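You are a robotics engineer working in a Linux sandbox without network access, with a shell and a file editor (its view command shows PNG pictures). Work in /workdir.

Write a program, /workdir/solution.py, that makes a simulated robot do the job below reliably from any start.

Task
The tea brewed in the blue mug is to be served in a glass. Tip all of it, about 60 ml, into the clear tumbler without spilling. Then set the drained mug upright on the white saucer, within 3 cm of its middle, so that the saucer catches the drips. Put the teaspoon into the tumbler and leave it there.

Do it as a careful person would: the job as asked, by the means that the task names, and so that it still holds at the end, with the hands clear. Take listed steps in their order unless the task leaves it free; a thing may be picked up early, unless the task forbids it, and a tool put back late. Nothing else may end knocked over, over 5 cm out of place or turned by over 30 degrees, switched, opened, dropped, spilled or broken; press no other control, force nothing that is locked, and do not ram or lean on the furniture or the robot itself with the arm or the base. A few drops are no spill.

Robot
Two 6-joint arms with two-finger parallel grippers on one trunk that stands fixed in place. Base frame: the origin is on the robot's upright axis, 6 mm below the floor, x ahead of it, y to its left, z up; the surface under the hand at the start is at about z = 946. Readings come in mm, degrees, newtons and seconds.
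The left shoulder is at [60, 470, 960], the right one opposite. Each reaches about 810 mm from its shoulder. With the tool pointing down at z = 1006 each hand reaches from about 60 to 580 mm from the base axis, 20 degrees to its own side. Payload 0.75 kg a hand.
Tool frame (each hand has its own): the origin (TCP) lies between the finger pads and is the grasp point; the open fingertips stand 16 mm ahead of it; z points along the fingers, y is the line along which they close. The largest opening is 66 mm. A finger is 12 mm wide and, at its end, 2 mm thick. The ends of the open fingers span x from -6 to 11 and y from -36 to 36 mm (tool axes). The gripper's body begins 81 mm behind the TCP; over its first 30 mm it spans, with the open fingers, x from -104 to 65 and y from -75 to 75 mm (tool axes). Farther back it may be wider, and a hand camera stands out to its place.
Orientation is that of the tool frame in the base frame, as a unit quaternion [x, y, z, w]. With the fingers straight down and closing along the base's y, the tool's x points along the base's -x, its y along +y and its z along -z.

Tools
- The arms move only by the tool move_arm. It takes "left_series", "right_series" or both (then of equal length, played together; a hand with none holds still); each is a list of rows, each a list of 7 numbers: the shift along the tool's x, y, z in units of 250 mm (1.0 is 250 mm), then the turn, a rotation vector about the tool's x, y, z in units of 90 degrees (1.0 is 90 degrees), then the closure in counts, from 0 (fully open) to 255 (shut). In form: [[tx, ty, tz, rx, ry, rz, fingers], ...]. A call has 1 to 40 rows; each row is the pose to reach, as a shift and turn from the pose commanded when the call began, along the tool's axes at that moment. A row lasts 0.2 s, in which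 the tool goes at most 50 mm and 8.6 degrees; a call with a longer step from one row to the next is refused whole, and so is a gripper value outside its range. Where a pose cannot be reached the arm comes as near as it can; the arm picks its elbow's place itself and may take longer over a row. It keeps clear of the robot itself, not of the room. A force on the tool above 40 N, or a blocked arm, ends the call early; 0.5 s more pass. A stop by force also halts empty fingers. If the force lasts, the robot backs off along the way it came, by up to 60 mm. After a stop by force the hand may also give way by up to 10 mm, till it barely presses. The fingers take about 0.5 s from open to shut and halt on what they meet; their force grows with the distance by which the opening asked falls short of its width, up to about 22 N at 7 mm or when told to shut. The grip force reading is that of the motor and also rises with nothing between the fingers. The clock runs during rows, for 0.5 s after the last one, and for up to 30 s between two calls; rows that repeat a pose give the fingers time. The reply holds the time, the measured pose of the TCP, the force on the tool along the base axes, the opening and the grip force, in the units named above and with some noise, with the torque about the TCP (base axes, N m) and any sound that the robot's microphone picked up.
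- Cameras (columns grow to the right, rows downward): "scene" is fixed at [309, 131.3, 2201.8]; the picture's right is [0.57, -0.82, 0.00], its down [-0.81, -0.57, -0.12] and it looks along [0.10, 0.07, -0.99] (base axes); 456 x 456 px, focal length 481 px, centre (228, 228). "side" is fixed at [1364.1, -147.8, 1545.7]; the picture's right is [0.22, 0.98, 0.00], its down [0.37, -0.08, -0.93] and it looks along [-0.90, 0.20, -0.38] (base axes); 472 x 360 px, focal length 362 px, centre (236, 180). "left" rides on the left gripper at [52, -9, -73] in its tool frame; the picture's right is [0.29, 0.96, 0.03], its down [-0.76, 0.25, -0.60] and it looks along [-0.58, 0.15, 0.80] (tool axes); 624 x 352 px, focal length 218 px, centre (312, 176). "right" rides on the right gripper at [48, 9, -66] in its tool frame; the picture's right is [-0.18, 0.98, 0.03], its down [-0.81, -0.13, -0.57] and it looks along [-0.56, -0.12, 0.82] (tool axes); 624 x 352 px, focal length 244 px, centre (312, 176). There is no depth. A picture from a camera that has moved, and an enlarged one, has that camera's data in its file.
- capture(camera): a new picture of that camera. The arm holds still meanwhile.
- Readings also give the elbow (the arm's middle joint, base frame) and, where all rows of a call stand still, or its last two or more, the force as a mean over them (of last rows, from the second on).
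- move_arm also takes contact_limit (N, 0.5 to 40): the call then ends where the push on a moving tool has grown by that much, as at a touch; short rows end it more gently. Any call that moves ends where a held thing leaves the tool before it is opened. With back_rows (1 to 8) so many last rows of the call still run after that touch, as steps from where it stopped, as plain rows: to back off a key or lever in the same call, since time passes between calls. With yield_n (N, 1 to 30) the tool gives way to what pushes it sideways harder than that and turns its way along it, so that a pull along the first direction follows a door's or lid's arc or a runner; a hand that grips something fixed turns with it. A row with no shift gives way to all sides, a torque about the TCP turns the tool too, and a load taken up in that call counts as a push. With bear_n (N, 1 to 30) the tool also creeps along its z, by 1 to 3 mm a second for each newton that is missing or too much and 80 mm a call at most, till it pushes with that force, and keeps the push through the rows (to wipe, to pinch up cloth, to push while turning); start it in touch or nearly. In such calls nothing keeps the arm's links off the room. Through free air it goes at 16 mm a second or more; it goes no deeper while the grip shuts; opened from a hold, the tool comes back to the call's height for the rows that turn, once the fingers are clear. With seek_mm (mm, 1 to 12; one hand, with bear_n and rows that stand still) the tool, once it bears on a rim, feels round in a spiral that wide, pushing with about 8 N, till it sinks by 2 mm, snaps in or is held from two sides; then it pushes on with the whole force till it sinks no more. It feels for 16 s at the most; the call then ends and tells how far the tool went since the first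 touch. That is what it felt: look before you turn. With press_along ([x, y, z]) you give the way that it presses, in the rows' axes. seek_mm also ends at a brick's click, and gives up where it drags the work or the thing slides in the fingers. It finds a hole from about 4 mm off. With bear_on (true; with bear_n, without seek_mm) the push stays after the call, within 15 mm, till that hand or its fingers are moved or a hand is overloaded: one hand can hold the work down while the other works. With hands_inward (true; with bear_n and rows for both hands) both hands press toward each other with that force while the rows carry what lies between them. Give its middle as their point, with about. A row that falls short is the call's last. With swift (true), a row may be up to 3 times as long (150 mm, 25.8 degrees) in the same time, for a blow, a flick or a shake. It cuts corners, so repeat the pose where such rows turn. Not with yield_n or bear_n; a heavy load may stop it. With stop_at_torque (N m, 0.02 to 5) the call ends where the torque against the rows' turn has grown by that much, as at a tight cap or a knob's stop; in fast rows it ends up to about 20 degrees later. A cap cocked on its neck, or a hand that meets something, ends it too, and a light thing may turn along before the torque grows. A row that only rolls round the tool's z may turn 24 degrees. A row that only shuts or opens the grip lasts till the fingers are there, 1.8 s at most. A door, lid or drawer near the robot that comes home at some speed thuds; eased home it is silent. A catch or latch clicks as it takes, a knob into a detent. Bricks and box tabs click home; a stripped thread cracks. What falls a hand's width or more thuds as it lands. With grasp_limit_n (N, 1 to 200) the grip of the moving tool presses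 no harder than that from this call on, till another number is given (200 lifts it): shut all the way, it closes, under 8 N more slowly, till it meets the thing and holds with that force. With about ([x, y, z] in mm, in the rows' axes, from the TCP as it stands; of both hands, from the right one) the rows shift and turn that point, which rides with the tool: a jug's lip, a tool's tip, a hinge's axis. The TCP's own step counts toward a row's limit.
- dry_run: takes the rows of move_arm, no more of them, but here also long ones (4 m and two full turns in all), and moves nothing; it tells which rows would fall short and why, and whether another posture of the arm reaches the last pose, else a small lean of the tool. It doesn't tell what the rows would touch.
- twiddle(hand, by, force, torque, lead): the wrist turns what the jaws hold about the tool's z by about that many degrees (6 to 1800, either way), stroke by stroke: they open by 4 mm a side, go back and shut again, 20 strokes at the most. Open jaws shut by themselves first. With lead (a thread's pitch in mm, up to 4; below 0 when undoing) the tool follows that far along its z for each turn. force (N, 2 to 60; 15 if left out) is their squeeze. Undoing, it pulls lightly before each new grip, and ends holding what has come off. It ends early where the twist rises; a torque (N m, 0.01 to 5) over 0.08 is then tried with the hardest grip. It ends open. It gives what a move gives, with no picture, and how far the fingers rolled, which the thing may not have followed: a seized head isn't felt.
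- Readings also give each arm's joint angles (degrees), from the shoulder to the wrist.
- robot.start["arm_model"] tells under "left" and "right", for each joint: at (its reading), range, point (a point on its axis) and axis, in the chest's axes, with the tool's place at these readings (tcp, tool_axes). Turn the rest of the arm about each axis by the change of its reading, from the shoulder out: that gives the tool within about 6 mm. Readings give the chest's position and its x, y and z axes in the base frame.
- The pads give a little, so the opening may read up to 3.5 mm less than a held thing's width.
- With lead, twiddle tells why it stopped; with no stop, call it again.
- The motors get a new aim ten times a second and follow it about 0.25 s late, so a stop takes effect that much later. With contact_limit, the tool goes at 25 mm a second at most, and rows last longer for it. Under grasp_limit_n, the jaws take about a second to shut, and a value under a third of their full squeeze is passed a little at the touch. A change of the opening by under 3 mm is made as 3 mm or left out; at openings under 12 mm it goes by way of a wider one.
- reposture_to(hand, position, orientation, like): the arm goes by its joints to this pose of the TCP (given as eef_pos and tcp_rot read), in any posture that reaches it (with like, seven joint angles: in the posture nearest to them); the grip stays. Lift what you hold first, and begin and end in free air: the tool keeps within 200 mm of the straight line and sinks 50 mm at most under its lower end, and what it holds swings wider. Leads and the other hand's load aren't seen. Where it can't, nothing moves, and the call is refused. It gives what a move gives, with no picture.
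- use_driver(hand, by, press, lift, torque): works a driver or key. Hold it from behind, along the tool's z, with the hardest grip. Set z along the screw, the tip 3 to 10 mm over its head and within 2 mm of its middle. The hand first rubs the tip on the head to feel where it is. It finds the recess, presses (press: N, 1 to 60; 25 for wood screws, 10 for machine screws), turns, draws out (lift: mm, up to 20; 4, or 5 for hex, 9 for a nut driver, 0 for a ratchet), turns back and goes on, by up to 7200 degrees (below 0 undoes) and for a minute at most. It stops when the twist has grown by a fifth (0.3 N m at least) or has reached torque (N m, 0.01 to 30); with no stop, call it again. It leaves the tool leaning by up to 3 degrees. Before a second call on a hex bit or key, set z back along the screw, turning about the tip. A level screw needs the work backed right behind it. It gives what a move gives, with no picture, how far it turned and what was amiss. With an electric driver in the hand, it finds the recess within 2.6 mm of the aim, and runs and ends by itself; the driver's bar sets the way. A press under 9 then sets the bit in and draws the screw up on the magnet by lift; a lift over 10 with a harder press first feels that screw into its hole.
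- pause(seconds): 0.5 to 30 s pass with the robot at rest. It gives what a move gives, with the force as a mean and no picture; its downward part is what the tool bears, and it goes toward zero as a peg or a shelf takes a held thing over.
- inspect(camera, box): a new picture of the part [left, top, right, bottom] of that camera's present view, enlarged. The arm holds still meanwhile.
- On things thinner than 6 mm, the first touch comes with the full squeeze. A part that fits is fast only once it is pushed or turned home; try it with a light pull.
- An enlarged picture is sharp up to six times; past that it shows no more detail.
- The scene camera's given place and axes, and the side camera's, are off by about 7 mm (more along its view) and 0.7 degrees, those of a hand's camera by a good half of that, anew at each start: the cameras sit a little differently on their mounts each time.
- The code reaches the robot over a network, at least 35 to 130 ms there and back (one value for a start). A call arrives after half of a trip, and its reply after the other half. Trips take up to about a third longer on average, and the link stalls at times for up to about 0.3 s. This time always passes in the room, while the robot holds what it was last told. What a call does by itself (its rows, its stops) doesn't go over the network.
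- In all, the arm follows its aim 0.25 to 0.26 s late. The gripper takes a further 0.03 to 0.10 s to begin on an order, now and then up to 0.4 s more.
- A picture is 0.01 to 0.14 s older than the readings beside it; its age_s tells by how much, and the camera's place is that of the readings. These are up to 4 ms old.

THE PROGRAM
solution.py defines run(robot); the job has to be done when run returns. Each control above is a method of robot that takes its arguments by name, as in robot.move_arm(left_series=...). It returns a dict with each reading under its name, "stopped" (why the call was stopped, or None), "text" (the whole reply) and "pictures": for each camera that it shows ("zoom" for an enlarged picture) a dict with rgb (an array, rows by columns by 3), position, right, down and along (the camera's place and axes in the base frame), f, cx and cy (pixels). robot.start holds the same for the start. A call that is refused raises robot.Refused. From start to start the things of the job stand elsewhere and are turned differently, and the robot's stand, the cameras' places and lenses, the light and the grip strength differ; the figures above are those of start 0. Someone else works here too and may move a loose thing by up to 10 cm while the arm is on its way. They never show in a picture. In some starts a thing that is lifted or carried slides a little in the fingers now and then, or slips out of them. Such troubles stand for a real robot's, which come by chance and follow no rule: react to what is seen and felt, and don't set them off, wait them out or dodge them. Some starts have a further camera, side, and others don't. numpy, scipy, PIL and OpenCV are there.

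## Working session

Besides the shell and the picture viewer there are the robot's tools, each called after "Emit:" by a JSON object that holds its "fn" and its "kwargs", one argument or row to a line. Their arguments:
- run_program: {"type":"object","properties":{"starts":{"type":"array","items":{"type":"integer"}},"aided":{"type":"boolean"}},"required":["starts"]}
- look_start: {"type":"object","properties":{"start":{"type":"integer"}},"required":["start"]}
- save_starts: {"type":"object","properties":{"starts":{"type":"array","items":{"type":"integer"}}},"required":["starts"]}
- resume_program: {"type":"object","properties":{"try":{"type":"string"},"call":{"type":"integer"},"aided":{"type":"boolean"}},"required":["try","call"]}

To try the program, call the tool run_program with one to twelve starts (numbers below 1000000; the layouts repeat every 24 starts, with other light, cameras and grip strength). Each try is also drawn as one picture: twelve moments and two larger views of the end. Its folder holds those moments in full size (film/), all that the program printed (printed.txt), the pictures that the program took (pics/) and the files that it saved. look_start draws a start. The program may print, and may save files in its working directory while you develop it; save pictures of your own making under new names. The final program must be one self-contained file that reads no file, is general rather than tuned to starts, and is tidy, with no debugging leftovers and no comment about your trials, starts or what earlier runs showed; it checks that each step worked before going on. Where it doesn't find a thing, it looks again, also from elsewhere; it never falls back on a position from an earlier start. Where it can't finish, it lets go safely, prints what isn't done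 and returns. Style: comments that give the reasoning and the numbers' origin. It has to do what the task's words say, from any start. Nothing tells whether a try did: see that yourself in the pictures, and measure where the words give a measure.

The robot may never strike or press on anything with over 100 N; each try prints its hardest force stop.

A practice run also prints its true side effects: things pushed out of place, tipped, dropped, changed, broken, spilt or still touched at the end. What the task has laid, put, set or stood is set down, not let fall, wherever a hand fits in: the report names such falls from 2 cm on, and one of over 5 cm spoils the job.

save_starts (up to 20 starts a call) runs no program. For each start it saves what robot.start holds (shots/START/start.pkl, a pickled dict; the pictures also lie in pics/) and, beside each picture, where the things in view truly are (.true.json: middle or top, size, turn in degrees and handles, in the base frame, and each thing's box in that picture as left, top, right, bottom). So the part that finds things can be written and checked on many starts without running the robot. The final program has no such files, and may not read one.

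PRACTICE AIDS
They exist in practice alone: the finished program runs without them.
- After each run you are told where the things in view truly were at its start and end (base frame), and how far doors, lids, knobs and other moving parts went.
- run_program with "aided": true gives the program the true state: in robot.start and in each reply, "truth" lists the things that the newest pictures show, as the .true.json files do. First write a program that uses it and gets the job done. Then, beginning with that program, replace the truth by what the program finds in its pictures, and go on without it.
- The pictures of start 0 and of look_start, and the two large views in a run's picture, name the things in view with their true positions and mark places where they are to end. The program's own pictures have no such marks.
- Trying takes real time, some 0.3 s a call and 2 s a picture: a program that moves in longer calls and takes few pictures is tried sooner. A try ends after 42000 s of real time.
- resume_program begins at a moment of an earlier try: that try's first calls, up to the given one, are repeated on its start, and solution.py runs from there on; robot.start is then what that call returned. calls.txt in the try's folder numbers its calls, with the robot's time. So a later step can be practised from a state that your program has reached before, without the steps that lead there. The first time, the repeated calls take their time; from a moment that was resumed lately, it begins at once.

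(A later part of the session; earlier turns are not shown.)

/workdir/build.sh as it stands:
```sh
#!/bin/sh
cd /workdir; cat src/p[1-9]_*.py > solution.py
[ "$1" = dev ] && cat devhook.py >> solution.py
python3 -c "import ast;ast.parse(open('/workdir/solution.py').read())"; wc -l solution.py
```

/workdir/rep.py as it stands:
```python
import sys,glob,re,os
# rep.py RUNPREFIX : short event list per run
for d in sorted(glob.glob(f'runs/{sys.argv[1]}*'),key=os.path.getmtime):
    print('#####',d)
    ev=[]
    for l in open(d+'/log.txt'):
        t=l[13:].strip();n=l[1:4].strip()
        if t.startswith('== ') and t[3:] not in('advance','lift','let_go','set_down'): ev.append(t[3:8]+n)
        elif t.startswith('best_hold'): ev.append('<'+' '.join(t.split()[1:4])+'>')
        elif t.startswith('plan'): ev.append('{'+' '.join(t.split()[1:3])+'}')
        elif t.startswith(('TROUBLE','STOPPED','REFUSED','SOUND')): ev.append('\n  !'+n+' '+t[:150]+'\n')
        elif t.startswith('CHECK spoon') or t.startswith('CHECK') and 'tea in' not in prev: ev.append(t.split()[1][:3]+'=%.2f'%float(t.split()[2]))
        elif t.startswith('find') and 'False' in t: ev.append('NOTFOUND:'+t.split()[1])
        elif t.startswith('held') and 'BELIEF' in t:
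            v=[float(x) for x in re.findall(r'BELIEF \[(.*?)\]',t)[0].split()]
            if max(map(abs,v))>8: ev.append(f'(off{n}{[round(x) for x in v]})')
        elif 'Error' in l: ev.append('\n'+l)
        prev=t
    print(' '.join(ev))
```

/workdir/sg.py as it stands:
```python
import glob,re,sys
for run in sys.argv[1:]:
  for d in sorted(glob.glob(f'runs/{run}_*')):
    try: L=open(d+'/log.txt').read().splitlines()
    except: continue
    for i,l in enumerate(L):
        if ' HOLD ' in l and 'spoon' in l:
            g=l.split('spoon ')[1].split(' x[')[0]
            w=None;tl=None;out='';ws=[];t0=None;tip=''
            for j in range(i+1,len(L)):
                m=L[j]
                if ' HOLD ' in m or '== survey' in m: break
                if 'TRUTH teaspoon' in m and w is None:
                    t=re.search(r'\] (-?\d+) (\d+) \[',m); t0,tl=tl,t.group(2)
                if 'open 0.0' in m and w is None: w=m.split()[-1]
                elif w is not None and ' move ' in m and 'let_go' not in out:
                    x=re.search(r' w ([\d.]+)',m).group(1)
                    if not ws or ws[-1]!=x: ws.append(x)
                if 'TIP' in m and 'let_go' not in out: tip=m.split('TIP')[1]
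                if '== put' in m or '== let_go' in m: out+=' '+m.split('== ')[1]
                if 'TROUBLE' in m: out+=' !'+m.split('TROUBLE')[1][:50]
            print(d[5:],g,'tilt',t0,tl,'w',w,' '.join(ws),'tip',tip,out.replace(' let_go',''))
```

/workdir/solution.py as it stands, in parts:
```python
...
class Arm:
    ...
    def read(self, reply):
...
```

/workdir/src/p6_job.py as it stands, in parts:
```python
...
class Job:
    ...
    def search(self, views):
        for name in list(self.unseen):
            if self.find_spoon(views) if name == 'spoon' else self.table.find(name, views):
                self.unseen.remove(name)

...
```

Emit:
{"fn": "run_program", "kwargs": {
  "starts": [120,121,122,123,124,125,126,127,128,129,130,131],
  "aided": true
}}

```text
start 120: the program ran to its end; ended at 180 s after 165 calls; force stops 0; side effects: none; picture: runs/038_start120/film.png
truly, at the start (base frame, mm): blue mug middle [664.0, 326.0, 993.0], turned -98.0 degrees; tumbler middle [542.0, 256.0, 992.0], turned 122.0 degrees; saucer middle [340.0, 102.0, 956.0], turned -80.0 degrees; teaspoon middle [582.0, 553.0, 953.0], turned -98.0 degrees; bamboo trivet middle [413.0, -156.0, 950.0], turned -112.0 degrees
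truly, at the end (base frame, mm): blue mug middle [330.0, 81.0, 999.0], turned -105.0 degrees; tumbler middle [542.0, 256.0, 992.0], turned 122.0 degrees; saucer middle [340.0, 102.0, 956.0], turned -80.0 degrees; teaspoon middle [554.0, 260.0, 1013.0], turned 178.0 degrees; bamboo trivet middle [413.0, -156.0, 950.0], turned -112.0 degrees
truly, parts that move: near cable flap turns from 0 (shut) to 100 (open) degrees: -0 at the start, -0 to -0 on the way, -0 at the end; far cable flap turns from 0 (shut) to 100 (open) degrees: -0 at the start, -0 to -0 on the way, -0 at the end
Done.
clock 179.7 calls 165

start 121: the program ran to its end; ended at 187 s after 163 calls; force stops 0; side effects: none; picture: runs/038_start121/film.png
truly, at the start (base frame, mm): blue mug middle [544.0, -25.0, 979.0], turned -78.0 degrees; tumbler middle [537.0, 158.0, 978.0], turned 82.0 degrees; saucer middle [358.0, -39.0, 942.0], turned 72.0 degrees; teaspoon middle [517.0, 267.0, 939.0], turned -131.0 degrees; bamboo trivet middle [412.0, -430.0, 936.0], turned -69.0 degrees; milk jug middle [601.0, 636.0, 982.0], turned 132.0 degrees
truly, at the end (base frame, mm): blue mug middle [356.0, -56.0, 986.0], turned -110.0 degrees; tumbler middle [537.0, 158.0, 978.0], turned 82.0 degrees; saucer middle [358.0, -39.0, 942.0], turned 72.0 degrees; teaspoon middle [550.0, 162.0, 1000.0], turned 169.0 degrees; bamboo trivet middle [412.0, -430.0, 936.0], turned -69.0 degrees
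truly, parts that move: near cable flap turns from 0 (shut) to 100 (open) degrees: -0 at the start, -0 to -0 on the way, -0 at the end; far cable flap turns from 0 (shut) to 100 (open) degrees: -0 at the start, -0 to -0 on the way, -0 at the end
Done.
clock 186.4 calls 163

start 122: the program ran to its end; ended at 176 s after 144 calls; force stops 0; side effects: none; picture: runs/038_start122/film.png
truly, at the start (base frame, mm): blue mug middle [721.0, -164.0, 989.0], turned -91.0 degrees; tumbler middle [469.0, 118.0, 988.0], turned 150.0 degrees; saucer middle [582.0, -173.0, 952.0], turned -177.0 degrees; teaspoon middle [535.0, 309.0, 949.0], turned -180.0 degrees; bamboo trivet middle [428.0, -533.0, 946.0], turned -137.0 degrees
truly, at the end (base frame, mm): blue mug middle [579.0, -192.0, 995.0], turned -98.0 degrees; tumbler middle [469.0, 118.0, 988.0], turned 150.0 degrees; saucer middle [582.0, -173.0, 952.0], turned -177.0 degrees; teaspoon middle [480.0, 124.0, 1009.0], turned -155.0 degrees; bamboo trivet middle [428.0, -533.0, 946.0], turned -137.0 degrees
truly, parts that move: near cable flap turns from 0 (shut) to 100 (open) degrees: -0 at the start, -0 to -0 on the way, -0 at the end; far cable flap turns from 0 (shut) to 100 (open) degrees: -0 at the start, -0 to -0 on the way, -0 at the end
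Trouble: the spoon is no longer where it was
Done.
clock 175.3 calls 144

start 123: the program ran to its end; ended at 197 s after 167 calls; force stops 0; side effects: none; picture: runs/038_start123/film.png
truly, at the start (base frame, mm): blue mug middle [598.0, 223.0, 993.0], turned -79.0 degrees; tumbler middle [585.0, 419.0, 992.0], turned 170.0 degrees; saucer middle [442.0, 167.0, 956.0], turned 92.0 degrees; teaspoon middle [569.0, 626.0, 953.0], turned 167.0 degrees; bamboo trivet middle [529.0, -150.0, 950.0], turned -40.0 degrees
truly, at the end (base frame, mm): blue mug middle [446.0, 145.0, 999.0], turned -80.0 degrees; tumbler middle [585.0, 419.0, 992.0], turned 170.0 degrees; saucer middle [442.0, 167.0, 956.0], turned 92.0 degrees; teaspoon middle [594.0, 411.0, 1013.0], turned 142.0 degrees; bamboo trivet middle [529.0, -150.0, 950.0], turned -40.0 degrees
truly, parts that move: near cable flap turns from 0 (shut) to 100 (open) degrees: -0 at the start, -0 to -0 on the way, -0 at the end; far cable flap turns from 0 (shut) to 100 (open) degrees: -0 at the start, -0 to -0 on the way, -0 at the end
Trouble: the left arm stopped in row 5 (left hand): the held thing left the tool; the commanded pose is now the measured one
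Done.
clock 196.0 calls 167

start 124: the program ran to its end; ended at 189 s after 172 calls; force stops 0; side effects: none; picture: runs/038_start124/film.png
truly, at the start (base frame, mm): blue mug middle [671.0, 583.0, 994.0], turned -58.0 degrees; tumbler middle [492.0, 705.0, 993.0], turned 11.0 degrees; saucer middle [569.0, 471.0, 957.0], turned 127.0 degrees; teaspoon middle [343.0, 845.0, 954.0], turned -82.0 degrees
truly, at the end (base frame, mm): blue mug middle [580.0, 459.0, 1000.0], turned -49.0 degrees; tumbler middle [492.0, 705.0, 993.0], turned 11.0 degrees; saucer middle [569.0, 471.0, 957.0], turned 127.0 degrees; teaspoon middle [501.0, 717.0, 1015.0], turned -98.0 degrees
truly, parts that move: near cable flap turns from 0 (shut) to 100 (open) degrees: -0 at the start, -0 to -0 on the way, -0 at the end; far cable flap turns from 0 (shut) to 100 (open) degrees: -0 at the start, -0 to -0 on the way, -0 at the end
Done.
clock 188.2 calls 172

start 125: the program ran to its end; ended at 222 s after 187 calls; force stops 0; side effects: none; picture: runs/038_start125/film.png
truly, at the start (base frame, mm): blue mug middle [570.0, -159.0, 979.0], turned -81.0 degrees; tumbler middle [478.0, 63.0, 978.0], turned -84.0 degrees; saucer middle [348.0, -276.0, 942.0], turned 61.0 degrees; teaspoon middle [587.0, 241.0, 939.0], turned -168.0 degrees; bamboo trivet middle [469.0, -488.0, 936.0], turned -56.0 degrees; milk jug middle [652.0, 490.0, 982.0], turned 77.0 degrees
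truly, at the end (base frame, mm): blue mug middle [337.0, -293.0, 985.0], turned -100.0 degrees; tumbler middle [478.0, 63.0, 978.0], turned -84.0 degrees; saucer middle [348.0, -276.0, 942.0], turned 61.0 degrees; teaspoon middle [463.0, 68.0, 1000.0], turned 11.0 degrees; bamboo trivet middle [469.0, -488.0, 936.0], turned -56.0 degrees; milk jug middle [652.0, 490.0, 982.0], turned 77.0 degrees
truly, parts that move: near cable flap turns from 0 (shut) to 100 (open) degrees: -0 at the start, -0 to -0 on the way, -0 at the end; far cable flap turns from 0 (shut) to 100 (open) degrees: -0 at the start, -0 to -0 on the way, -0 at the end
Trouble: the spoon is no longer where it was
Trouble: the left arm stopped in row 7 (left hand): the held thing left the tool; the commanded pose is now the measured one
Done.
clock 220.7 calls 187

start 126: the program ran to its end; ended at 160 s after 148 calls; force stops 0; side effects: none; picture: runs/038_start126/film.png
truly, at the start (base frame, mm): blue mug middle [665.0, -438.0, 981.0], turned -92.0 degrees; tumbler middle [492.0, -361.0, 979.0], turned 13.0 degrees; saucer middle [392.0, -550.0, 943.0], turned 10.0 degrees; teaspoon middle [374.0, -224.0, 941.0], turned -172.0 degrees; milk jug middle [646.0, 307.0, 983.0], turned 123.0 degrees
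truly, at the end (base frame, mm): blue mug middle [403.0, -565.0, 987.0], turned -60.0 degrees; tumbler middle [492.0, -361.0, 979.0], turned 13.0 degrees; saucer middle [392.0, -550.0, 943.0], turned 10.0 degrees; teaspoon middle [505.0, -364.0, 1001.0], turned 172.0 degrees; milk jug middle [646.0, 307.0, 983.0], turned 123.0 degrees
truly, parts that move: near cable flap turns from 0 (shut) to 100 (open) degrees: -0 at the start, -0 to -0 on the way, -0 at the end; far cable flap turns from 0 (shut) to 100 (open) degrees: -0 at the start, -0 to -0 on the way, -0 at the end
Trouble: the spoon is no longer where it was
Done.
clock 159.5 calls 148

start 127: the program ran to its end; ended at 206 s after 172 calls; force stops 0; side effects: none; picture: runs/038_start127/film.png
truly, at the start (base frame, mm): blue mug middle [613.0, -10.0, 980.0], turned -94.0 degrees; tumbler middle [477.0, 93.0, 979.0], turned 96.0 degrees; saucer middle [490.0, -40.0, 943.0], turned -17.0 degrees; teaspoon middle [518.0, 240.0, 940.0], turned 141.0 degrees; bamboo trivet middle [469.0, -358.0, 937.0], turned -118.0 degrees
truly, at the end (base frame, mm): blue mug middle [491.0, -57.0, 987.0], turned -100.0 degrees; tumbler middle [477.0, 93.0, 979.0], turned 96.0 degrees; saucer middle [490.0, -40.0, 943.0], turned -17.0 degrees; teaspoon middle [476.0, 79.0, 1001.0], turned 114.0 degrees; bamboo trivet middle [469.0, -358.0, 937.0], turned -118.0 degrees
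truly, parts that move: near cable flap turns from 0 (shut) to 100 (open) degrees: -0 at the start, -0 to -0 on the way, -0 at the end; far cable flap turns from 0 (shut) to 100 (open) degrees: -0 at the start, -0 to -0 on the way, -0 at the end
Done.
clock 205.0 calls 172

start 128: the program ran to its end; ended at 256 s after 200 calls; force stops 0; side effects: none; picture: runs/038_start128/film.png
truly, at the start (base frame, mm): blue mug middle [639.0, -29.0, 984.0], turned -105.0 degrees; tumbler middle [523.0, 36.0, 983.0], turned 124.0 degrees; saucer middle [529.0, -292.0, 947.0], turned -76.0 degrees; teaspoon middle [428.0, 158.0, 944.0], turned -179.0 degrees; bamboo trivet middle [494.0, -536.0, 940.0], turned -108.0 degrees; milk jug middle [680.0, 528.0, 987.0], turned 79.0 degrees
truly, at the end (base frame, mm): blue mug middle [520.0, -314.0, 990.0], turned -107.0 degrees; tumbler middle [523.0, 36.0, 983.0], turned 124.0 degrees; saucer middle [529.0, -292.0, 947.0], turned -76.0 degrees; teaspoon middle [534.0, 28.0, 1004.0], turned 149.0 degrees; bamboo trivet middle [494.0, -536.0, 940.0], turned -108.0 degrees; milk jug middle [680.0, 528.0, 987.0], turned 79.0 degrees
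truly, parts that move: near cable flap turns from 0 (shut) to 100 (open) degrees: -0 at the start, -0 to -0 on the way, -0 at the end; far cable flap turns from 0 (shut) to 100 (open) degrees: -0 at the start, -0 to -0 on the way, -0 at the end
Trouble: the left hand does not see the spoon where it should be
Done.
clock 254.9 calls 200

start 129: the program ran to its end; ended at 275 s after 231 calls; force stops 0; side effects: none; picture: runs/038_start129/film.png
truly, at the start (base frame, mm): blue mug middle [663.0, -91.0, 980.0], turned -77.0 degrees; tumbler middle [515.0, 117.0, 979.0], turned 51.0 degrees; saucer middle [454.0, -138.0, 943.0], turned 112.0 degrees; teaspoon middle [490.0, 289.0, 940.0], turned 136.0 degrees; bamboo trivet middle [514.0, -480.0, 937.0], turned -75.0 degrees; milk jug middle [610.0, 585.0, 983.0], turned 152.0 degrees
truly, at the end (base frame, mm): blue mug middle [435.0, -138.0, 986.0], turned -175.0 degrees; tumbler middle [515.0, 117.0, 979.0], turned 51.0 degrees; saucer middle [454.0, -138.0, 943.0], turned 112.0 degrees; teaspoon middle [528.0, 116.0, 1000.0], turned -168.0 degrees; bamboo trivet middle [514.0, -480.0, 937.0], turned -75.0 degrees
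truly, parts that move: near cable flap turns from 0 (shut) to 100 (open) degrees: -0 at the start, -0 to -0 on the way, -0 at the end; far cable flap turns from 0 (shut) to 100 (open) degrees: -0 at the start, -0 to -0 on the way, -0 at the end
Trouble: the spoon is no longer where it was
Trouble: the left arm stopped in row 19 (left hand): the held thing left the tool; the commanded pose is now the measured one
Done.
clock 274.3 calls 231

start 130: the program ran to its end; ended at 206 s after 176 calls; force stops 0; side effects: none; picture: runs/038_start130/film.png
truly, at the start (base frame, mm): blue mug middle [670.0, -340.0, 989.0], turned -98.0 degrees; tumbler middle [483.0, -170.0, 987.0], turned -164.0 degrees; saucer middle [436.0, -419.0, 951.0], turned 15.0 degrees; teaspoon middle [508.0, -41.0, 948.0], turned 116.0 degrees; bamboo trivet middle [404.0, -761.0, 945.0], turned -85.0 degrees
truly, at the end (base frame, mm): blue mug middle [425.0, -432.0, 995.0], turned -126.0 degrees; tumbler middle [483.0, -170.0, 987.0], turned -164.0 degrees; saucer middle [436.0, -419.0, 951.0], turned 15.0 degrees; teaspoon middle [496.0, -167.0, 1009.0], turned -165.0 degrees; bamboo trivet middle [404.0, -761.0, 945.0], turned -85.0 degrees
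truly, parts that move: near cable flap turns from 0 (shut) to 100 (open) degrees: -0 at the start, -0 to -0 on the way, -0 at the end; far cable flap turns from 0 (shut) to 100 (open) degrees: -0 at the start, -0 to -0 on the way, -0 at the end
Done.
clock 205.2 calls 176

start 131: the program ran to its end; ended at 155 s after 125 calls; force stops 0; side effects: none; picture: runs/038_start131/film.png
truly, at the start (base frame, mm): blue mug middle [705.0, 166.0, 995.0], turned -109.0 degrees; tumbler middle [703.0, 302.0, 994.0], turned 30.0 degrees; saucer middle [382.0, 52.0, 958.0], turned -124.0 degrees; teaspoon middle [625.0, 491.0, 955.0], turned -53.0 degrees; bamboo trivet middle [448.0, -263.0, 952.0], turned -133.0 degrees
truly, at the end (base frame, mm): blue mug middle [367.0, 52.0, 1001.0], turned 169.0 degrees; tumbler middle [703.0, 302.0, 994.0], turned 30.0 degrees; saucer middle [382.0, 52.0, 958.0], turned -123.0 degrees; teaspoon middle [712.0, 292.0, 1015.0], turned 125.0 degrees; bamboo trivet middle [448.0, -263.0, 952.0], turned -133.0 degrees
truly, parts that move: near cable flap turns from 0 (shut) to 100 (open) degrees: -0 at the start, -0 to -0 on the way, -0 at the end; far cable flap turns from 0 (shut) to 100 (open) degrees: -0 at the start, -0 to -0 on the way, -0 at the end
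Done.
clock 153.8 calls 125
```

```bash
cd /workdir && python3 rep.py 038 | cut -c1-200 | head -50; python3 sg.py 038 | cut -c1-200; for s in 123 125 129; do echo "# $s"; grep -B9 -A3 "STOPPED" runs/038_start$s/log.txt | cut -c1-170; done
```

```text
##### runs/038_start124
surve0 <2.26 left 1> take6 (off26[12, 11, -2]) {0.78 1.0} (off29[2, 7, -8]) pour29 (off30[2, 8, -8]) (off31[0, 4, -9]) tea=0.30 {0.59 1.0} stand45 surve64 spo=0.00 <4.51 left 1> <1.49 left 1> take70 {
##### runs/038_start121
surve0 <inf None> <9.82 right 1> take6 {inf 1.0} {6.13 0.0} put_a27 surve43 <0.73 left 1> take49 {0.95 1.0} pour72 tea=0.26 {0.92 0.0} stand88 surve107 spo=0.00 <1.98 left 1> take113 {1.04 1.0} put_i1
##### runs/038_start130
surve0 <1.88 right 1> take6 (off26[13, 1, 0]) {2.19 1.0} pour29 tea=0.24 {1.44 0.5} stand45 surve65 spo=0.00 <inf None> <2.02 left 1> take71 {inf 1.0} {1.23 1.0} put_a100 surve117 spo=0.00 <1.15 right
##### runs/038_start131
surve0 <1.84 left 1> take6 {3.34 1.0} {2.31 0.0} pour31 tea=0.32 {1.43 0.0} stand47 surve66 spo=0.00 <2.57 left 1> take72 {1.92 1.0} put_i104 surve120 spo=0.24 leave125
##### runs/038_start122
surve0 <6.37 right 1> <6.98 right 1> take6 (off26[8, 2, 0]) (off27[13, 6, -1]) {2.2 1.0} pour30 tea=0.21 {1.06 0.5} stand46 surve65 spo=0.00 <6.2 left 1> <1.4 left 1> take71 
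  !82 TROUBLE in confirm the spoon is no longer where it was
 surve86 spo=0.00 <3.52 left 1> <1.8 left 1> take92 {3.17 1.0} {1.37 1.0} put_i123 surve139 spo=0.22 leave144
##### runs/038_start120
surve0 <inf None> <3.05 left 1> take6 (off28[22, 1, -5]) {inf 1.0} {0.95 1.0} put_a29 surve45 <0.83 left 1> take51 {0.64 1.0} pour74 tea=0.30 {1.7 0.0} stand90 surve108 spo=0.00 <2.69 left 1> take114 
##### runs/038_start126
surve0 <1.07 right 1> take6 {1.29 1.0} pour29 tea=0.29 {0.67 0.0} stand45 surve65 spo=0.00 <3.29 right 1> <1.35 right 1> take73 
  !84 TROUBLE in confirm the spoon is no longer where it was
 surve88 spo=0.00 <3.21 right 1> <1.57 right 1> take96 {2.09 1.0} (off125[-4, 7, 10]) put_i125 (off126[-4, 7, 10]) (off128[-4, 3, 14]) (off130[-5, 3, 13]) (off132[-5, 4, 13]) (off134[-4, 1, 12]) surve
##### runs/038_start127
surve0 <4.66 right 1> <4.56 right 1> take6 (off26[10, -5, 0]) (off27[11, -2, 0]) {1.16 1.0} pour30 tea=0.22 {1.06 0.5} stand46 surve67 spo=0.00 <7.83 left 1> <1.46 left 1> take73 {inf 1.0} {1.34 1.0} 
##### runs/038_start125
surve0 <1.91 right 1> take6 {1.33 1.0} pour29 tea=0.20 {4.2 0.0} {3.24 0.0} stand45 surve64 spo=0.00 <12.49 left 1> <1.38 left 1> take71 
  !82 TROUBLE in confirm the spoon is no longer where it was
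 surve86 spo=0.00 <3.78 left 1> <1.36 left 1> take94 {2.16 1.0} 
  !125 STOPPED move_arm stopped in row 7 (left hand): the held thing left the tool; the commanded pose is now the measured one
 
  !126 TROUBLE in carry the left arm stopped in row 7 (left hand): the held thing left the tool; the commanded pose is now the measured one
 recov126 surve130 spo=0.00 <2.4 left 1> take137 (off163[3, -1, -14]) {1.18 1.0} put_i165 surve181 spo=0.19 leave187
##### runs/038_start123
surve0 <2.25 left 1> take6 (off28[16, 4, -4]) {0.67 1.0} pour31 tea=0.29 {0.35 1.0} stand47 surve67 spo=0.00 <4.67 left 1> <1.37 left 1> take73 {8.9 1.0} {1.3 1.0} put_a101 
  !102 STOPPED move_arm stopped in row 5 (left hand): the held thing left the tool; the commanded pose is now the measured one
 
  !103 TROUBLE in carry the left arm stopped in row 5 (left hand): the held thing left the tool; the commanded pose is now the measured one
 recov103 surve107 spo=0.00 <3.86 left 1> <1.52 left 1> take113 {3.18 1.0} {1.32 1.0} put_i146 surve162 spo=0.23 leave167
##### runs/038_start128
surve0 <1.76 right 1> take6 (off28[9, -3, -1]) (off29[9, -2, -1]) {1.2 1.0} pour32 (off36[5, -5, -8]) tea=0.23 {0.76 0.5} stand48 surve67 spo=0.00 <3.58 left 1> <1.59 left 1> take73 
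  !87 TROUBLE in take the left hand does not see the spoon where it should be
 surve91 spo=0.00 <4.55 left 1> <1.51 left 1> take97 {8.91 1.0} {1.45 1.0} put_a126 surve142 spo=0.00 <1.91 left 1> take148 {1.24 1.0} put_i179 (off182[-3, 0, 10]) (off184[-4, -2, 10]) (off186[-4, 0, 
##### runs/038_start129
surve0 <16.98 right 1> <4.7 right 1> take6 (off26[8, 0, -2]) (off27[10, 1, -1]) {15.56 1.0} {3.47 0.5} put_a28 (off29[13, 4, -7]) surve45 <3.44 left 1> <3.67 left 1> take51 (off73[12, 3, -1]) {3.19 1.
  !129 TROUBLE in confirm the spoon is no longer where it was
 surve133 spo=0.00 <14.16 left 1> <2.69 left 1> take139 {36.14 1.0} {2.52 1.0} put_a169 
  !170 STOPPED move_arm stopped in row 19 (left hand): the held thing left the tool; the commanded pose is now the measured one
 
  !171 TROUBLE in carry the left arm stopped in row 19 (left hand): the held thing left the tool; the commanded pose is now the measured one
 recov171 surve175 spo=0.00 <2.29 left 1> take181 {2.0 1.0} (off210[-5, -6, 14]) put_i210 (off211[-5, -6, 13]) (off213[0, -3, 13]) (off215[0, -5, 12]) (off217[2, -4, 12]) (off219[2, -2, 12]) surve226 
038_start120 p[-14 -3 19] z[0.67 0.18 -0.72] tilt 13 72 w 2.0 2.0 tip  [-7 14 2]  put_in_glass
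038_start121 p[-26 0 18] z[0.47 0 -0.88] tilt 13 87 w 1.6 1.6 tip  [-7 14 5]  put_in_glass
038_start122 p[-8 -3 19] z[-0.24 0.23 -0.94] tilt 0 0 w None  tip   ! in confirm the spoon is no longer where it was
038_start122 p[-26 0 16] z[0 0 -1.0] tilt None 0 w 6.2 6.2 tip  [5 -1 2]  put_in_glass
038_start123 p[-11 2 18] z[0 -0.24 -0.97] tilt None None w 5.0 5.0 0.0 tip  [2 -1 -1]  put_aside ! in carry the left arm stopped in row 5 (left hand
038_start123 p[-26 0 16] z[0 0 -1.0] tilt None None w 6.2 6.2 tip  [-3 9 0]  put_in_glass
038_start124 p[-3 -2 18] z[-0.24 0.23 -0.94] tilt None 4 w 5.4 5.4 2.1 2.4 tip  [-10 -17 1]  put_aside
038_start124 p[-23 0 17] z[0.24 0 -0.97] tilt None 17 w 6.3 6.3 tip  [8 -13 8]  put_in_glass
038_start125 p[-3 -2 18] z[-0.24 0.23 -0.94] tilt 13 18 w None  tip   ! in confirm the spoon is no longer where it was
038_start125 p[-11 -3 19] z[0.47 0.21 -0.86] tilt 16 71 w 1.8 1.8 0.0 tip  [-9 11 10]  ! in carry the left arm stopped in row 7 (left hand
038_start125 p[-23 0 17] z[0.24 0 -0.97] tilt 13 86 w 1.7 1.7 tip  [22 10 -8]  put_in_glass
038_start126 p[-26 0 16] z[0 0 -1.0] tilt 5 0 w None  tip   ! in confirm the spoon is no longer where it was
038_start126 p[-11 3 19] z[0.47 -0.21 -0.86] tilt 18 79 w 1.9 1.9 tip  [-12 -11 14]  put_in_glass
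038_start127 p[-8 3 19] z[-0.24 -0.23 -0.94] tilt None 4 w 5.2 5.2 2.0 tip  [2 1 0]  put_aside
038_start127 p[-26 0 18] z[0.47 0 -0.88] tilt 13 91 w 1.7 1.7 1.4 1.7 tip  [-14 8 -4]  put_in_glass
038_start128 p[-20 0 16] z[0 0 -1.0] tilt None 13 w None  tip   ! in take the left hand does not see the spoon wher
038_start128 p[-5 -2 18] z[0 0.24 -0.97] tilt None 73 w 1.8 1.8 tip  [-15 3 8]  put_aside
038_start128 p[-28 0 16] z[0.24 0 -0.97] tilt None 17 w 6.0 6.0 tip  [0 -1 8]  put_in_glass
038_start129 p[-26 0 16] z[0 0 -1.0] tilt 3 5 w None  tip   ! in confirm the spoon is no longer where it was
038_start129 p[-5 -3 19] z[-0.47 0.21 -0.86] tilt None 12 w 4.9 4.9 0.0 tip  [1 2 1]  put_aside ! in carry the left arm stopped in row 19 (left han
038_start129 p[-11 -3 19] z[0.47 0.21 -0.86] tilt None 9 w 4.9 4.9 tip  [3 0 11]  put_in_glass
038_start130 p[-2 3 19] z[-0.67 -0.18 -0.72] tilt None 0 w 5.1 5.1 tip  [-6 -1 1]  put_aside
038_start130 p[-26 0 18] z[0.47 0 -0.88] tilt None 7 w 6.1 6.1 6.5 tip  [1 1 4]  put_in_glass
038_start131 p[-23 0 17] z[0.24 0 -0.97] tilt 13 86 w 1.5 1.5 tip  [2 14 5]  put_in_glass
# 123
[ 99  113.7]  open 0.0 5.0
[100  114.8] == lift
[101  116.8]    TRUTH teaspoon [545, 619, 996] 169 1 [989, 1004] [[564, 615, 996]]
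[101  116.8]  move l 7 at [526 599 1002] off [0.5 1.7 -1.2 0.2 -0.1 0] q [11 25 67 14 79 17] w 5.0 
[101  116.8]   held spoon [515.5 603.3 990.8] tilt 0.2 yaw 167.3 TRUE-BELIEF [2.4 -0.4 -0.8] TIP [2 -1 -1]
[101  116.8] plan 8.9 1.0 (2, '[575 408 1031]')
[101  116.8] plan 1.3 1.0 (1, '[380 600 940]')
[101  116.8] == put_aside
[102  122.0]    TRUTH teaspoon [542, 617, 953] 164 13 [942, 963] [[560, 612, 953]]
[102  122.0] STOPPED move_arm stopped in row 5 (left hand): the held thing left the tool; the commanded pose is now the measured one
[103  122.8]  move l 16 at [480 595 1001] off [102.6 5.5 -1.6 0.2 0.2 55.3] q [13 13 85 11 69 40] w 0.0 
[103  122.8] TROUBLE in carry the left arm stopped in row 5 (left hand): the held thing left the tool; the commanded pose is now the measured one
[103  122.8] == recover
# 125
[121  152.2]    TRUTH teaspoon [507, 185, 942] -151 71 [922, 963] [[523, 195, 941]]
[121  152.2]  open 0.0 1.8
[122  153.2] == lift
[123  155.2]    TRUTH teaspoon [483, 200, 985] -151 72 [963, 1006] [[500, 210, 983]]
[123  155.2]  move l 7 at [493 197 1002] off [0 -0.2 -2.5 -0.2 0 0.0] q [-19 30 64 -32 88 126] w 1.8 
[123  155.2]   held spoon [486.3 188.0 989.5] tilt 0.2 yaw -140.3 TRUE-BELIEF [-2.7 1.4 3.5] TIP [-9 11 10]
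[123  155.2] plan 2.16 1.0 (2, '[496 52 1019]')
[124  155.2]   fit 54 confirm.examine v1.00 s0.98 dark [-0.1 0.1 0.1 0 0 0.0]
[125  157.9]    TRUTH teaspoon [469, 205, 939] -162 13 [928, 950] [[488, 211, 939]]
[125  157.9] STOPPED move_arm stopped in row 7 (left hand): the held thing left the tool; the commanded pose is now the measured one
[126  158.7]  move l 26 at [443 203 1023] off [-33.3 148.0 -125.1 -24.9 68.3 28.1] q [-23 15 81 -25 79 131] w 0.0 
[126  158.7] TROUBLE in carry the left arm stopped in row 7 (left hand): the held thing left the tool; the commanded pose is now the measured one
[126  158.7] == recover
# 129
[167  202.1]  open 0.0 4.9
[168  203.2] == lift
[169  205.2]    TRUTH teaspoon [528, 222, 987] 133 11 [977, 997] [[541, 208, 987]]
[169  205.2]  move l 7 at [535 214 1007] off [1.8 -1.5 2.4 -0.5 -0.7 0.1] q [-20 21 79 -25 61 33] w 4.9 
[169  205.2]   held spoon [529.5 216.0 994.3] tilt 0.9 yaw 134.2 TRUE-BELIEF [-0.3 1.0 -0.3] TIP [1 2 1]
[169  205.2] plan 36.14 1.0 (3, '[525 97 1031]')
[169  205.2] plan 2.52 1.0 (1, '[380 200 940]')
[169  205.2] == put_aside
[170  212.6]    TRUTH teaspoon [442, 231, 940] -146 18 [928, 951] [[458, 242, 940]]
[170  212.6] STOPPED move_arm stopped in row 19 (left hand): the held thing left the tool; the commanded pose is now the measured one
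[171  213.4]  move l 22 at [406 207 1003] off [25.5 1.0 -1.0 -0.1 -0.5 -17.7] q [-51 6 101 34 64 -106] w 0.0 
[171  213.4] TROUBLE in carry the left arm stopped in row 19 (left hand): the held thing left the tool; the commanded pose is now the measured one
[171  213.4] == recover
```

```bash
cd /workdir && cat sg.py; for r in 025 026 027 035 036 037 038; do python3 sg.py $r; done | grep -v "w None" > v/sg.txt; wc -l v/sg.txt; grep "!" v/sg.txt | cut -c1-150; python3 - <<'E'
import re,collections
C=collections.Counter();D=collections.Counter()
for l in open('/workdir/v/sg.txt'):
    z=[float(x) for x in re.search(r'z\[(.*?)\]',l).group(1).split()];p=[float(x) for x in re.search(r'p\[(.*?)\]',l).group(1).split()]
    w=float(re.search(r' w (\S+)',l).group(1))
    k=('roll' if abs(z[1])>.3 else 'r14' if abs(z[1])>.05 else 'flat','edges' if w>3.5 else 'faces' if w>.6 else 'empty')
    C[k]+=1;D[k]+='!' in l
for k in sorted(C): print(k,C[k],D[k])
E
```

```text
import glob,re,sys
for run in sys.argv[1:]:
  for d in sorted(glob.glob(f'runs/{run}_*')):
    try: L=open(d+'/log.txt').read().splitlines()
    except: continue
    for i,l in enumerate(L):
        if ' HOLD ' in l and 'spoon' in l:
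            g=l.split('spoon ')[1].split(' x[')[0]
            w=None;tl=None;out='';ws=[];t0=None;tip=''
            for j in range(i+1,len(L)):
                m=L[j]
                if ' HOLD ' in m or '== survey' in m: break
                if 'TRUTH teaspoon' in m and w is None:
                    t=re.search(r'\] (-?\d+) (\d+) \[',m); t0,tl=tl,t.group(2)
                if 'open 0.0' in m and w is None: w=m.split()[-1]
                elif w is not None and ' move ' in m and 'let_go' not in out:
                    x=re.search(r' w ([\d.]+)',m).group(1)
                    if not ws or ws[-1]!=x: ws.append(x)
                if 'TIP' in m and 'let_go' not in out: tip=m.split('TIP')[1]
                if '== put' in m or '== let_go' in m: out+=' '+m.split('== ')[1]
                if 'TROUBLE' in m: out+=' !'+m.split('TROUBLE')[1][:50]
            print(d[5:],g,'tilt',t0,tl,'w',w,' '.join(ws),'tip',tip,out.replace(' let_go',''))
111 v/sg.txt
025_start3 p[-23 0 17] z[-0.24 0 -0.97] tilt None 0 w 6.5 0.0 tip   ! in carry the left arm stopped in row 7 (left hand
025_start4 p[-3 -2 18] z[-0.24 0.23 -0.94] tilt None 74 w 2.0 2.0 0.0 tip  [-15 -1 7]  put_aside ! in carry the left arm stopped in row 9 (left hand
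025_start8 p[-20 0 16] z[0 0 -1.0] tilt None 1 w 6.2 0.0 tip   ! in carry the left arm stopped in row 6 (left hand
026_start5 p[-31 0 15] z[0.47 0 -0.88] tilt 1 86 w 1.6 1.6 0.0 tip  [-17 5 5]  ! in carry the left arm stopped in row 11 (left han
035_start26 p[-26 0 18] z[0.47 0 -0.88] tilt 13 86 w 1.6 1.6 0.0 tip  [-10 3 -12]  ! in carry the spoon has slipped out of the jaws
037_start115 p[13 4 18] z[-0.47 -0.41 -0.78] tilt None 13 w 4.1 0.0 tip   ! in carry the left arm stopped in row 5 (left hand
037_start115 p[-23 0 17] z[0.24 0 -0.97] tilt None 20 w 5.8 0.0 tip   ! in carry the right arm stopped in row 7 (right ha
037_start115 p[-8 -3 19] z[0.24 0.23 -0.94] tilt None None w 0.0 28.1 tip   ! in take the jaws shut to 0.0 mm, which is not the
037_start115 p[-23 0 17] z[0.24 0 -0.97] tilt 18 92 w 1.7 0.0 tip   ! in carry the right arm stopped in row 7 (right ha
038_start123 p[-11 2 18] z[0 -0.24 -0.97] tilt None None w 5.0 5.0 0.0 tip  [2 -1 -1]  put_aside ! in carry the left arm stopped in row 5 (left hand
038_start125 p[-11 -3 19] z[0.47 0.21 -0.86] tilt 16 71 w 1.8 1.8 0.0 tip  [-9 11 10]  ! in carry the left arm stopped in row 7 (left hand
038_start129 p[-5 -3 19] z[-0.47 0.21 -0.86] tilt None 12 w 4.9 4.9 0.0 tip  [1 2 1]  put_aside ! in carry the left arm stopped in row 19 (left han
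('flat', 'edges') 46 3
('flat', 'faces') 17 3
('r14', 'edges') 21 2
('r14', 'empty') 1 1
('r14', 'faces') 18 2
('roll', 'edges') 5 1
('roll', 'faces') 3 0
```

```bash
cd /workdir && ./build.sh && awk 'length>120{print FILENAME": "FNR}' solution.py; python3 -m pyflakes solution.py 2>&1 | head; python3 - <<'E'
import ast,re,collections
s=open('/workdir/solution.py').read();t=ast.parse(s)
names=set()
for n in ast.walk(t):
    if isinstance(n,(ast.FunctionDef,ast.ClassDef)): names.add(n.name)
    if isinstance(n,ast.Name) and isinstance(n.ctx,ast.Store): names.add(n.id)
    if isinstance(n,ast.Attribute) and isinstance(n.ctx,ast.Store): names.add(n.attr)
    if isinstance(n,ast.arg): names.add(n.arg)
used=collections.Counter()
for n in ast.walk(t):
    if isinstance(n,ast.Name) and isinstance(n.ctx,ast.Load): used[n.id]+=1
    if isinstance(n,ast.Attribute) and isinstance(n.ctx,ast.Load): used[n.attr]+=1
print('unused',[n for n in names if not used[n]])
for f in ast.walk(t):
    if isinstance(f,ast.FunctionDef):
        st={n.id for n in ast.walk(f) if isinstance(n,ast.Name) and isinstance(n.ctx,ast.Store)}|{a.arg for a in f.args.args}
        ld={n.id for n in ast.walk(f) if isinstance(n,ast.Name) and isinstance(n.ctx,ast.Load)}
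        u=st-ld-{'_','self'}
        if u: print(f.name,u)
E
grep -n -i "truth\|open(\|pickle\|trial\|debug\|earlier\|start [0-9]\|print(" solution.py
```

```text
1785 solution.py
python3.13: No module named pyflakes
unused ['__init__', '_']
1761:                print('Trouble:', trouble)
1783:            print('Trouble:', trouble)
1785:    print('Not done: ' + '; '.join(undone) if undone else 'Done.')
```

Emit:
{"fn": "run_program", "kwargs": {
  "starts": [5016,5017,5018,5019,5020,5021,5022,5023,5024,5025,5026,5027]
}}

```text
start 5016: the program ran to its end; ended at 182 s after 161 calls; force stops 0; side effects: none; picture: runs/039_start5016/film.png
truly, at the start (base frame, mm): blue mug middle [664.0, 326.0, 993.0], turned -98.0 degrees; tumbler middle [542.0, 256.0, 992.0], turned 122.0 degrees; saucer middle [340.0, 102.0, 956.0], turned -80.0 degrees; teaspoon middle [582.0, 553.0, 953.0], turned -98.0 degrees; bamboo trivet middle [413.0, -156.0, 950.0], turned -112.0 degrees
truly, at the end (base frame, mm): blue mug middle [333.0, 91.0, 999.0], turned -112.0 degrees; tumbler middle [542.0, 256.0, 992.0], turned 122.0 degrees; saucer middle [340.0, 102.0, 956.0], turned -80.0 degrees; teaspoon middle [554.0, 256.0, 1013.0], turned 175.0 degrees; bamboo trivet middle [413.0, -156.0, 950.0], turned -112.0 degrees
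truly, parts that move: near cable flap turns from 0 (shut) to 100 (open) degrees: -0 at the start, -0 to -0 on the way, -0 at the end; far cable flap turns from 0 (shut) to 100 (open) degrees: -0 at the start, -0 to -0 on the way, -0 at the end
Done.

start 5017: the program ran to its end; ended at 203 s after 169 calls; force stops 0; side effects: none; picture: runs/039_start5017/film.png
truly, at the start (base frame, mm): blue mug middle [544.0, -25.0, 979.0], turned -78.0 degrees; tumbler middle [537.0, 158.0, 978.0], turned 82.0 degrees; saucer middle [358.0, -39.0, 942.0], turned 72.0 degrees; teaspoon middle [517.0, 267.0, 939.0], turned -131.0 degrees; bamboo trivet middle [412.0, -430.0, 936.0], turned -69.0 degrees; milk jug middle [601.0, 636.0, 982.0], turned 132.0 degrees
truly, at the end (base frame, mm): blue mug middle [349.0, -54.0, 986.0], turned -130.0 degrees; tumbler middle [537.0, 158.0, 978.0], turned 82.0 degrees; saucer middle [358.0, -40.0, 942.0], turned 72.0 degrees; teaspoon middle [550.0, 162.0, 1000.0], turned 171.0 degrees; bamboo trivet middle [412.0, -430.0, 936.0], turned -69.0 degrees; sugar bowl lid middle [724.0, 481.0, 1008.0], turned -119.0 degrees
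truly, parts that move: near cable flap turns from 0 (shut) to 100 (open) degrees: -0 at the start, -0 to -0 on the way, -0 at the end; far cable flap turns from 0 (shut) to 100 (open) degrees: -0 at the start, -0 to -0 on the way, -0 at the end
Done.

start 5018: the program ran to its end; ended at 155 s after 123 calls; force stops 0; side effects: none; picture: runs/039_start5018/film.png
truly, at the start (base frame, mm): blue mug middle [721.0, -164.0, 989.0], turned -91.0 degrees; tumbler middle [469.0, 118.0, 988.0], turned 150.0 degrees; saucer middle [582.0, -173.0, 952.0], turned -177.0 degrees; teaspoon middle [535.0, 309.0, 949.0], turned -180.0 degrees; bamboo trivet middle [428.0, -533.0, 946.0], turned -137.0 degrees
truly, at the end (base frame, mm): blue mug middle [574.0, -190.0, 995.0], turned -96.0 degrees; tumbler middle [469.0, 118.0, 988.0], turned 150.0 degrees; saucer middle [582.0, -173.0, 952.0], turned -177.0 degrees; teaspoon middle [480.0, 110.0, 1009.0], turned 159.0 degrees; bamboo trivet middle [428.0, -533.0, 946.0], turned -137.0 degrees
truly, parts that move: near cable flap turns from 0 (shut) to 100 (open) degrees: -0 at the start, -0 to -0 on the way, -0 at the end; far cable flap turns from 0 (shut) to 100 (open) degrees: -0 at the start, -0 to -0 on the way, -0 at the end
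Done.

start 5019: the program ran to its end; ended at 236 s after 206 calls; force stops 0; side effects: none; picture: runs/039_start5019/film.png
truly, at the start (base frame, mm): blue mug middle [598.0, 223.0, 993.0], turned -79.0 degrees; tumbler middle [585.0, 419.0, 992.0], turned 170.0 degrees; saucer middle [442.0, 167.0, 956.0], turned 92.0 degrees; teaspoon middle [569.0, 626.0, 953.0], turned 167.0 degrees; bamboo trivet middle [529.0, -150.0, 950.0], turned -40.0 degrees
truly, at the end (base frame, mm): blue mug middle [442.0, 149.0, 999.0], turned -98.0 degrees; tumbler middle [585.0, 419.0, 992.0], turned 170.0 degrees; saucer middle [442.0, 167.0, 956.0], turned 92.0 degrees; teaspoon middle [591.0, 408.0, 1013.0], turned 119.0 degrees; bamboo trivet middle [529.0, -150.0, 950.0], turned -40.0 degrees
truly, parts that move: near cable flap turns from 0 (shut) to 100 (open) degrees: -0 at the start, -0 to -0 on the way, -0 at the end; far cable flap turns from 0 (shut) to 100 (open) degrees: -0 at the start, -0 to -0 on the way, -0 at the end
Trouble: the spoon is no longer where it was
Done.

start 5020: the program ran to its end; ended at 229 s after 196 calls; force stops 0; side effects: none; picture: runs/039_start5020/film.png
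truly, at the start (base frame, mm): blue mug middle [671.0, 583.0, 994.0], turned -58.0 degrees; tumbler middle [492.0, 705.0, 993.0], turned 11.0 degrees; saucer middle [569.0, 471.0, 957.0], turned 127.0 degrees; teaspoon middle [343.0, 845.0, 954.0], turned -82.0 degrees
truly, at the end (base frame, mm): blue mug middle [582.0, 455.0, 1000.0], turned -59.0 degrees; tumbler middle [493.0, 706.0, 993.0], turned 11.0 degrees; saucer middle [569.0, 471.0, 957.0], turned 127.0 degrees; teaspoon middle [498.0, 718.0, 1014.0], turned -131.0 degrees
truly, parts that move: near cable flap turns from 0 (shut) to 100 (open) degrees: -0 at the start, -0 to -0 on the way, -0 at the end; far cable flap turns from 0 (shut) to 100 (open) degrees: -0 at the start, -0 to -0 on the way, -0 at the end
Trouble: the spoon is no longer where it was
Done.

start 5021: the program ran to its end; ended at 202 s after 182 calls; force stops 0; side effects: none; picture: runs/039_start5021/film.png
truly, at the start (base frame, mm): blue mug middle [570.0, -159.0, 979.0], turned -81.0 degrees; tumbler middle [478.0, 63.0, 978.0], turned -84.0 degrees; saucer middle [348.0, -276.0, 942.0], turned 61.0 degrees; teaspoon middle [587.0, 241.0, 939.0], turned -168.0 degrees; bamboo trivet middle [469.0, -488.0, 936.0], turned -56.0 degrees; milk jug middle [652.0, 490.0, 982.0], turned 77.0 degrees
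truly, at the end (base frame, mm): blue mug middle [341.0, -292.0, 985.0], turned -107.0 degrees; tumbler middle [478.0, 63.0, 978.0], turned -84.0 degrees; saucer middle [348.0, -276.0, 942.0], turned 61.0 degrees; teaspoon middle [491.0, 63.0, 999.0], turned -171.0 degrees; bamboo trivet middle [469.0, -488.0, 936.0], turned -56.0 degrees; milk jug middle [652.0, 490.0, 982.0], turned 77.0 degrees
truly, parts that move: near cable flap turns from 0 (shut) to 100 (open) degrees: -0 at the start, -0 to -0 on the way, -0 at the end; far cable flap turns from 0 (shut) to 100 (open) degrees: -0 at the start, -0 to -0 on the way, -0 at the end
Done.

start 5022: the program ran to its end; ended at 148 s after 122 calls; force stops 0; side effects: none; picture: runs/039_start5022/film.png
truly, at the start (base frame, mm): blue mug middle [665.0, -438.0, 981.0], turned -92.0 degrees; tumbler middle [492.0, -361.0, 979.0], turned 13.0 degrees; saucer middle [392.0, -550.0, 943.0], turned 10.0 degrees; teaspoon middle [374.0, -224.0, 941.0], turned -172.0 degrees; milk jug middle [646.0, 307.0, 983.0], turned 123.0 degrees
truly, at the end (base frame, mm): blue mug middle [407.0, -568.0, 987.0], turned -43.0 degrees; tumbler middle [492.0, -361.0, 979.0], turned 13.0 degrees; saucer middle [392.0, -550.0, 943.0], turned 10.0 degrees; teaspoon middle [502.0, -368.0, 1001.0], turned 142.0 degrees; milk jug middle [646.0, 307.0, 983.0], turned 123.0 degrees
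truly, parts that move: near cable flap turns from 0 (shut) to 100 (open) degrees: -0 at the start, -0 to -0 on the way, -0 at the end; far cable flap turns from 0 (shut) to 100 (open) degrees: -0 at the start, -0 to -0 on the way, -0 at the end
Done.

start 5023: the program ran to its end; ended at 244 s after 211 calls; force stops 0; side effects: none; picture: runs/039_start5023/film.png
truly, at the start (base frame, mm): blue mug middle [613.0, -10.0, 980.0], turned -94.0 degrees; tumbler middle [477.0, 93.0, 979.0], turned 96.0 degrees; saucer middle [490.0, -40.0, 943.0], turned -17.0 degrees; teaspoon middle [518.0, 240.0, 940.0], turned 141.0 degrees; bamboo trivet middle [469.0, -358.0, 937.0], turned -118.0 degrees
truly, at the end (base frame, mm): blue mug middle [487.0, -56.0, 987.0], turned -86.0 degrees; tumbler middle [477.0, 93.0, 979.0], turned 96.0 degrees; saucer middle [490.0, -40.0, 943.0], turned -17.0 degrees; teaspoon middle [478.0, 80.0, 1000.0], turned 98.0 degrees; bamboo trivet middle [469.0, -358.0, 937.0], turned -118.0 degrees
truly, parts that move: near cable flap turns from 0 (shut) to 100 (open) degrees: -0 at the start, -0 to -0 on the way, -0 at the end; far cable flap turns from 0 (shut) to 100 (open) degrees: -0 at the start, -0 to -0 on the way, -0 at the end
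Trouble: the left arm stopped in row 6 (left hand): the held thing left the tool; the commanded pose is now the measured one
Done.

start 5024: the program ran to its end; ended at 148 s after 123 calls; force stops 0; side effects: none; picture: runs/039_start5024/film.png
truly, at the start (base frame, mm): blue mug middle [639.0, -29.0, 984.0], turned -105.0 degrees; tumbler middle [523.0, 36.0, 983.0], turned 124.0 degrees; saucer middle [529.0, -292.0, 947.0], turned -76.0 degrees; teaspoon middle [428.0, 158.0, 944.0], turned -179.0 degrees; bamboo trivet middle [494.0, -536.0, 940.0], turned -108.0 degrees; milk jug middle [680.0, 528.0, 987.0], turned 79.0 degrees
truly, at the end (base frame, mm): blue mug middle [527.0, -303.0, 990.0], turned -113.0 degrees; tumbler middle [523.0, 35.0, 983.0], turned 124.0 degrees; saucer middle [529.0, -292.0, 947.0], turned -76.0 degrees; teaspoon middle [534.0, 30.0, 1004.0], turned 163.0 degrees; bamboo trivet middle [494.0, -536.0, 940.0], turned -108.0 degrees; milk jug middle [680.0, 528.0, 987.0], turned 79.0 degrees
truly, parts that move: near cable flap turns from 0 (shut) to 100 (open) degrees: -0 at the start, -0 to -0 on the way, -0 at the end; far cable flap turns from 0 (shut) to 100 (open) degrees: -0 at the start, -0 to -0 on the way, -0 at the end
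Done.

start 5025: the program ran to its end; ended at 209 s after 169 calls; force stops 0; side effects: none; picture: runs/039_start5025/film.png
truly, at the start (base frame, mm): blue mug middle [663.0, -91.0, 980.0], turned -77.0 degrees; tumbler middle [515.0, 117.0, 979.0], turned 51.0 degrees; saucer middle [454.0, -138.0, 943.0], turned 112.0 degrees; teaspoon middle [490.0, 289.0, 940.0], turned 136.0 degrees; bamboo trivet middle [514.0, -480.0, 937.0], turned -75.0 degrees; milk jug middle [610.0, 585.0, 983.0], turned 152.0 degrees
truly, at the end (base frame, mm): blue mug middle [434.0, -141.0, 986.0], turned -179.0 degrees; tumbler middle [515.0, 117.0, 979.0], turned 51.0 degrees; saucer middle [454.0, -138.0, 943.0], turned 112.0 degrees; teaspoon middle [523.0, 107.0, 1000.0], turned 124.0 degrees; bamboo trivet middle [514.0, -480.0, 937.0], turned -75.0 degrees
truly, parts that move: near cable flap turns from 0 (shut) to 100 (open) degrees: -0 at the start, -0 to -0 on the way, -0 at the end; far cable flap turns from 0 (shut) to 100 (open) degrees: -0 at the start, -0 to -0 on the way, -0 at the end
Done.

start 5026: the program ran to its end; ended at 205 s after 172 calls; force stops 0; side effects: none; picture: runs/039_start5026/film.png
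truly, at the start (base frame, mm): blue mug middle [670.0, -340.0, 989.0], turned -98.0 degrees; tumbler middle [483.0, -170.0, 987.0], turned -164.0 degrees; saucer middle [436.0, -419.0, 951.0], turned 15.0 degrees; teaspoon middle [508.0, -41.0, 948.0], turned 116.0 degrees; bamboo trivet middle [404.0, -761.0, 945.0], turned -85.0 degrees
truly, at the end (base frame, mm): blue mug middle [451.0, -430.0, 995.0], turned -47.0 degrees; tumbler middle [483.0, -170.0, 987.0], turned -164.0 degrees; saucer middle [436.0, -419.0, 951.0], turned 15.0 degrees; teaspoon middle [495.0, -165.0, 1009.0], turned -161.0 degrees; bamboo trivet middle [404.0, -761.0, 945.0], turned -85.0 degrees
truly, parts that move: near cable flap turns from 0 (shut) to 100 (open) degrees: -0 at the start, -0 to -0 on the way, -0 at the end; far cable flap turns from 0 (shut) to 100 (open) degrees: -0 at the start, -0 to -0 on the way, -0 at the end
Done.

start 5027: the program ran to its end; ended at 141 s after 126 calls; force stops 0; side effects: none; picture: runs/039_start5027/film.png
truly, at the start (base frame, mm): blue mug middle [705.0, 166.0, 995.0], turned -109.0 degrees; tumbler middle [703.0, 302.0, 994.0], turned 30.0 degrees; saucer middle [382.0, 52.0, 958.0], turned -124.0 degrees; teaspoon middle [625.0, 491.0, 955.0], turned -53.0 degrees; bamboo trivet middle [448.0, -263.0, 952.0], turned -133.0 degrees
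truly, at the end (base frame, mm): blue mug middle [375.0, 35.0, 1001.0], turned -109.0 degrees; tumbler middle [703.0, 302.0, 994.0], turned 30.0 degrees; saucer middle [382.0, 52.0, 958.0], turned -124.0 degrees; teaspoon middle [711.0, 292.0, 1015.0], turned 117.0 degrees; bamboo trivet middle [448.0, -263.0, 952.0], turned -133.0 degrees
truly, parts that move: near cable flap turns from 0 (shut) to 100 (open) degrees: -0 at the start, -0 to -0 on the way, -0 at the end; far cable flap turns from 0 (shut) to 100 (open) degrees: -0 at the start, -0 to -0 on the way, -0 at the end
Done.
```

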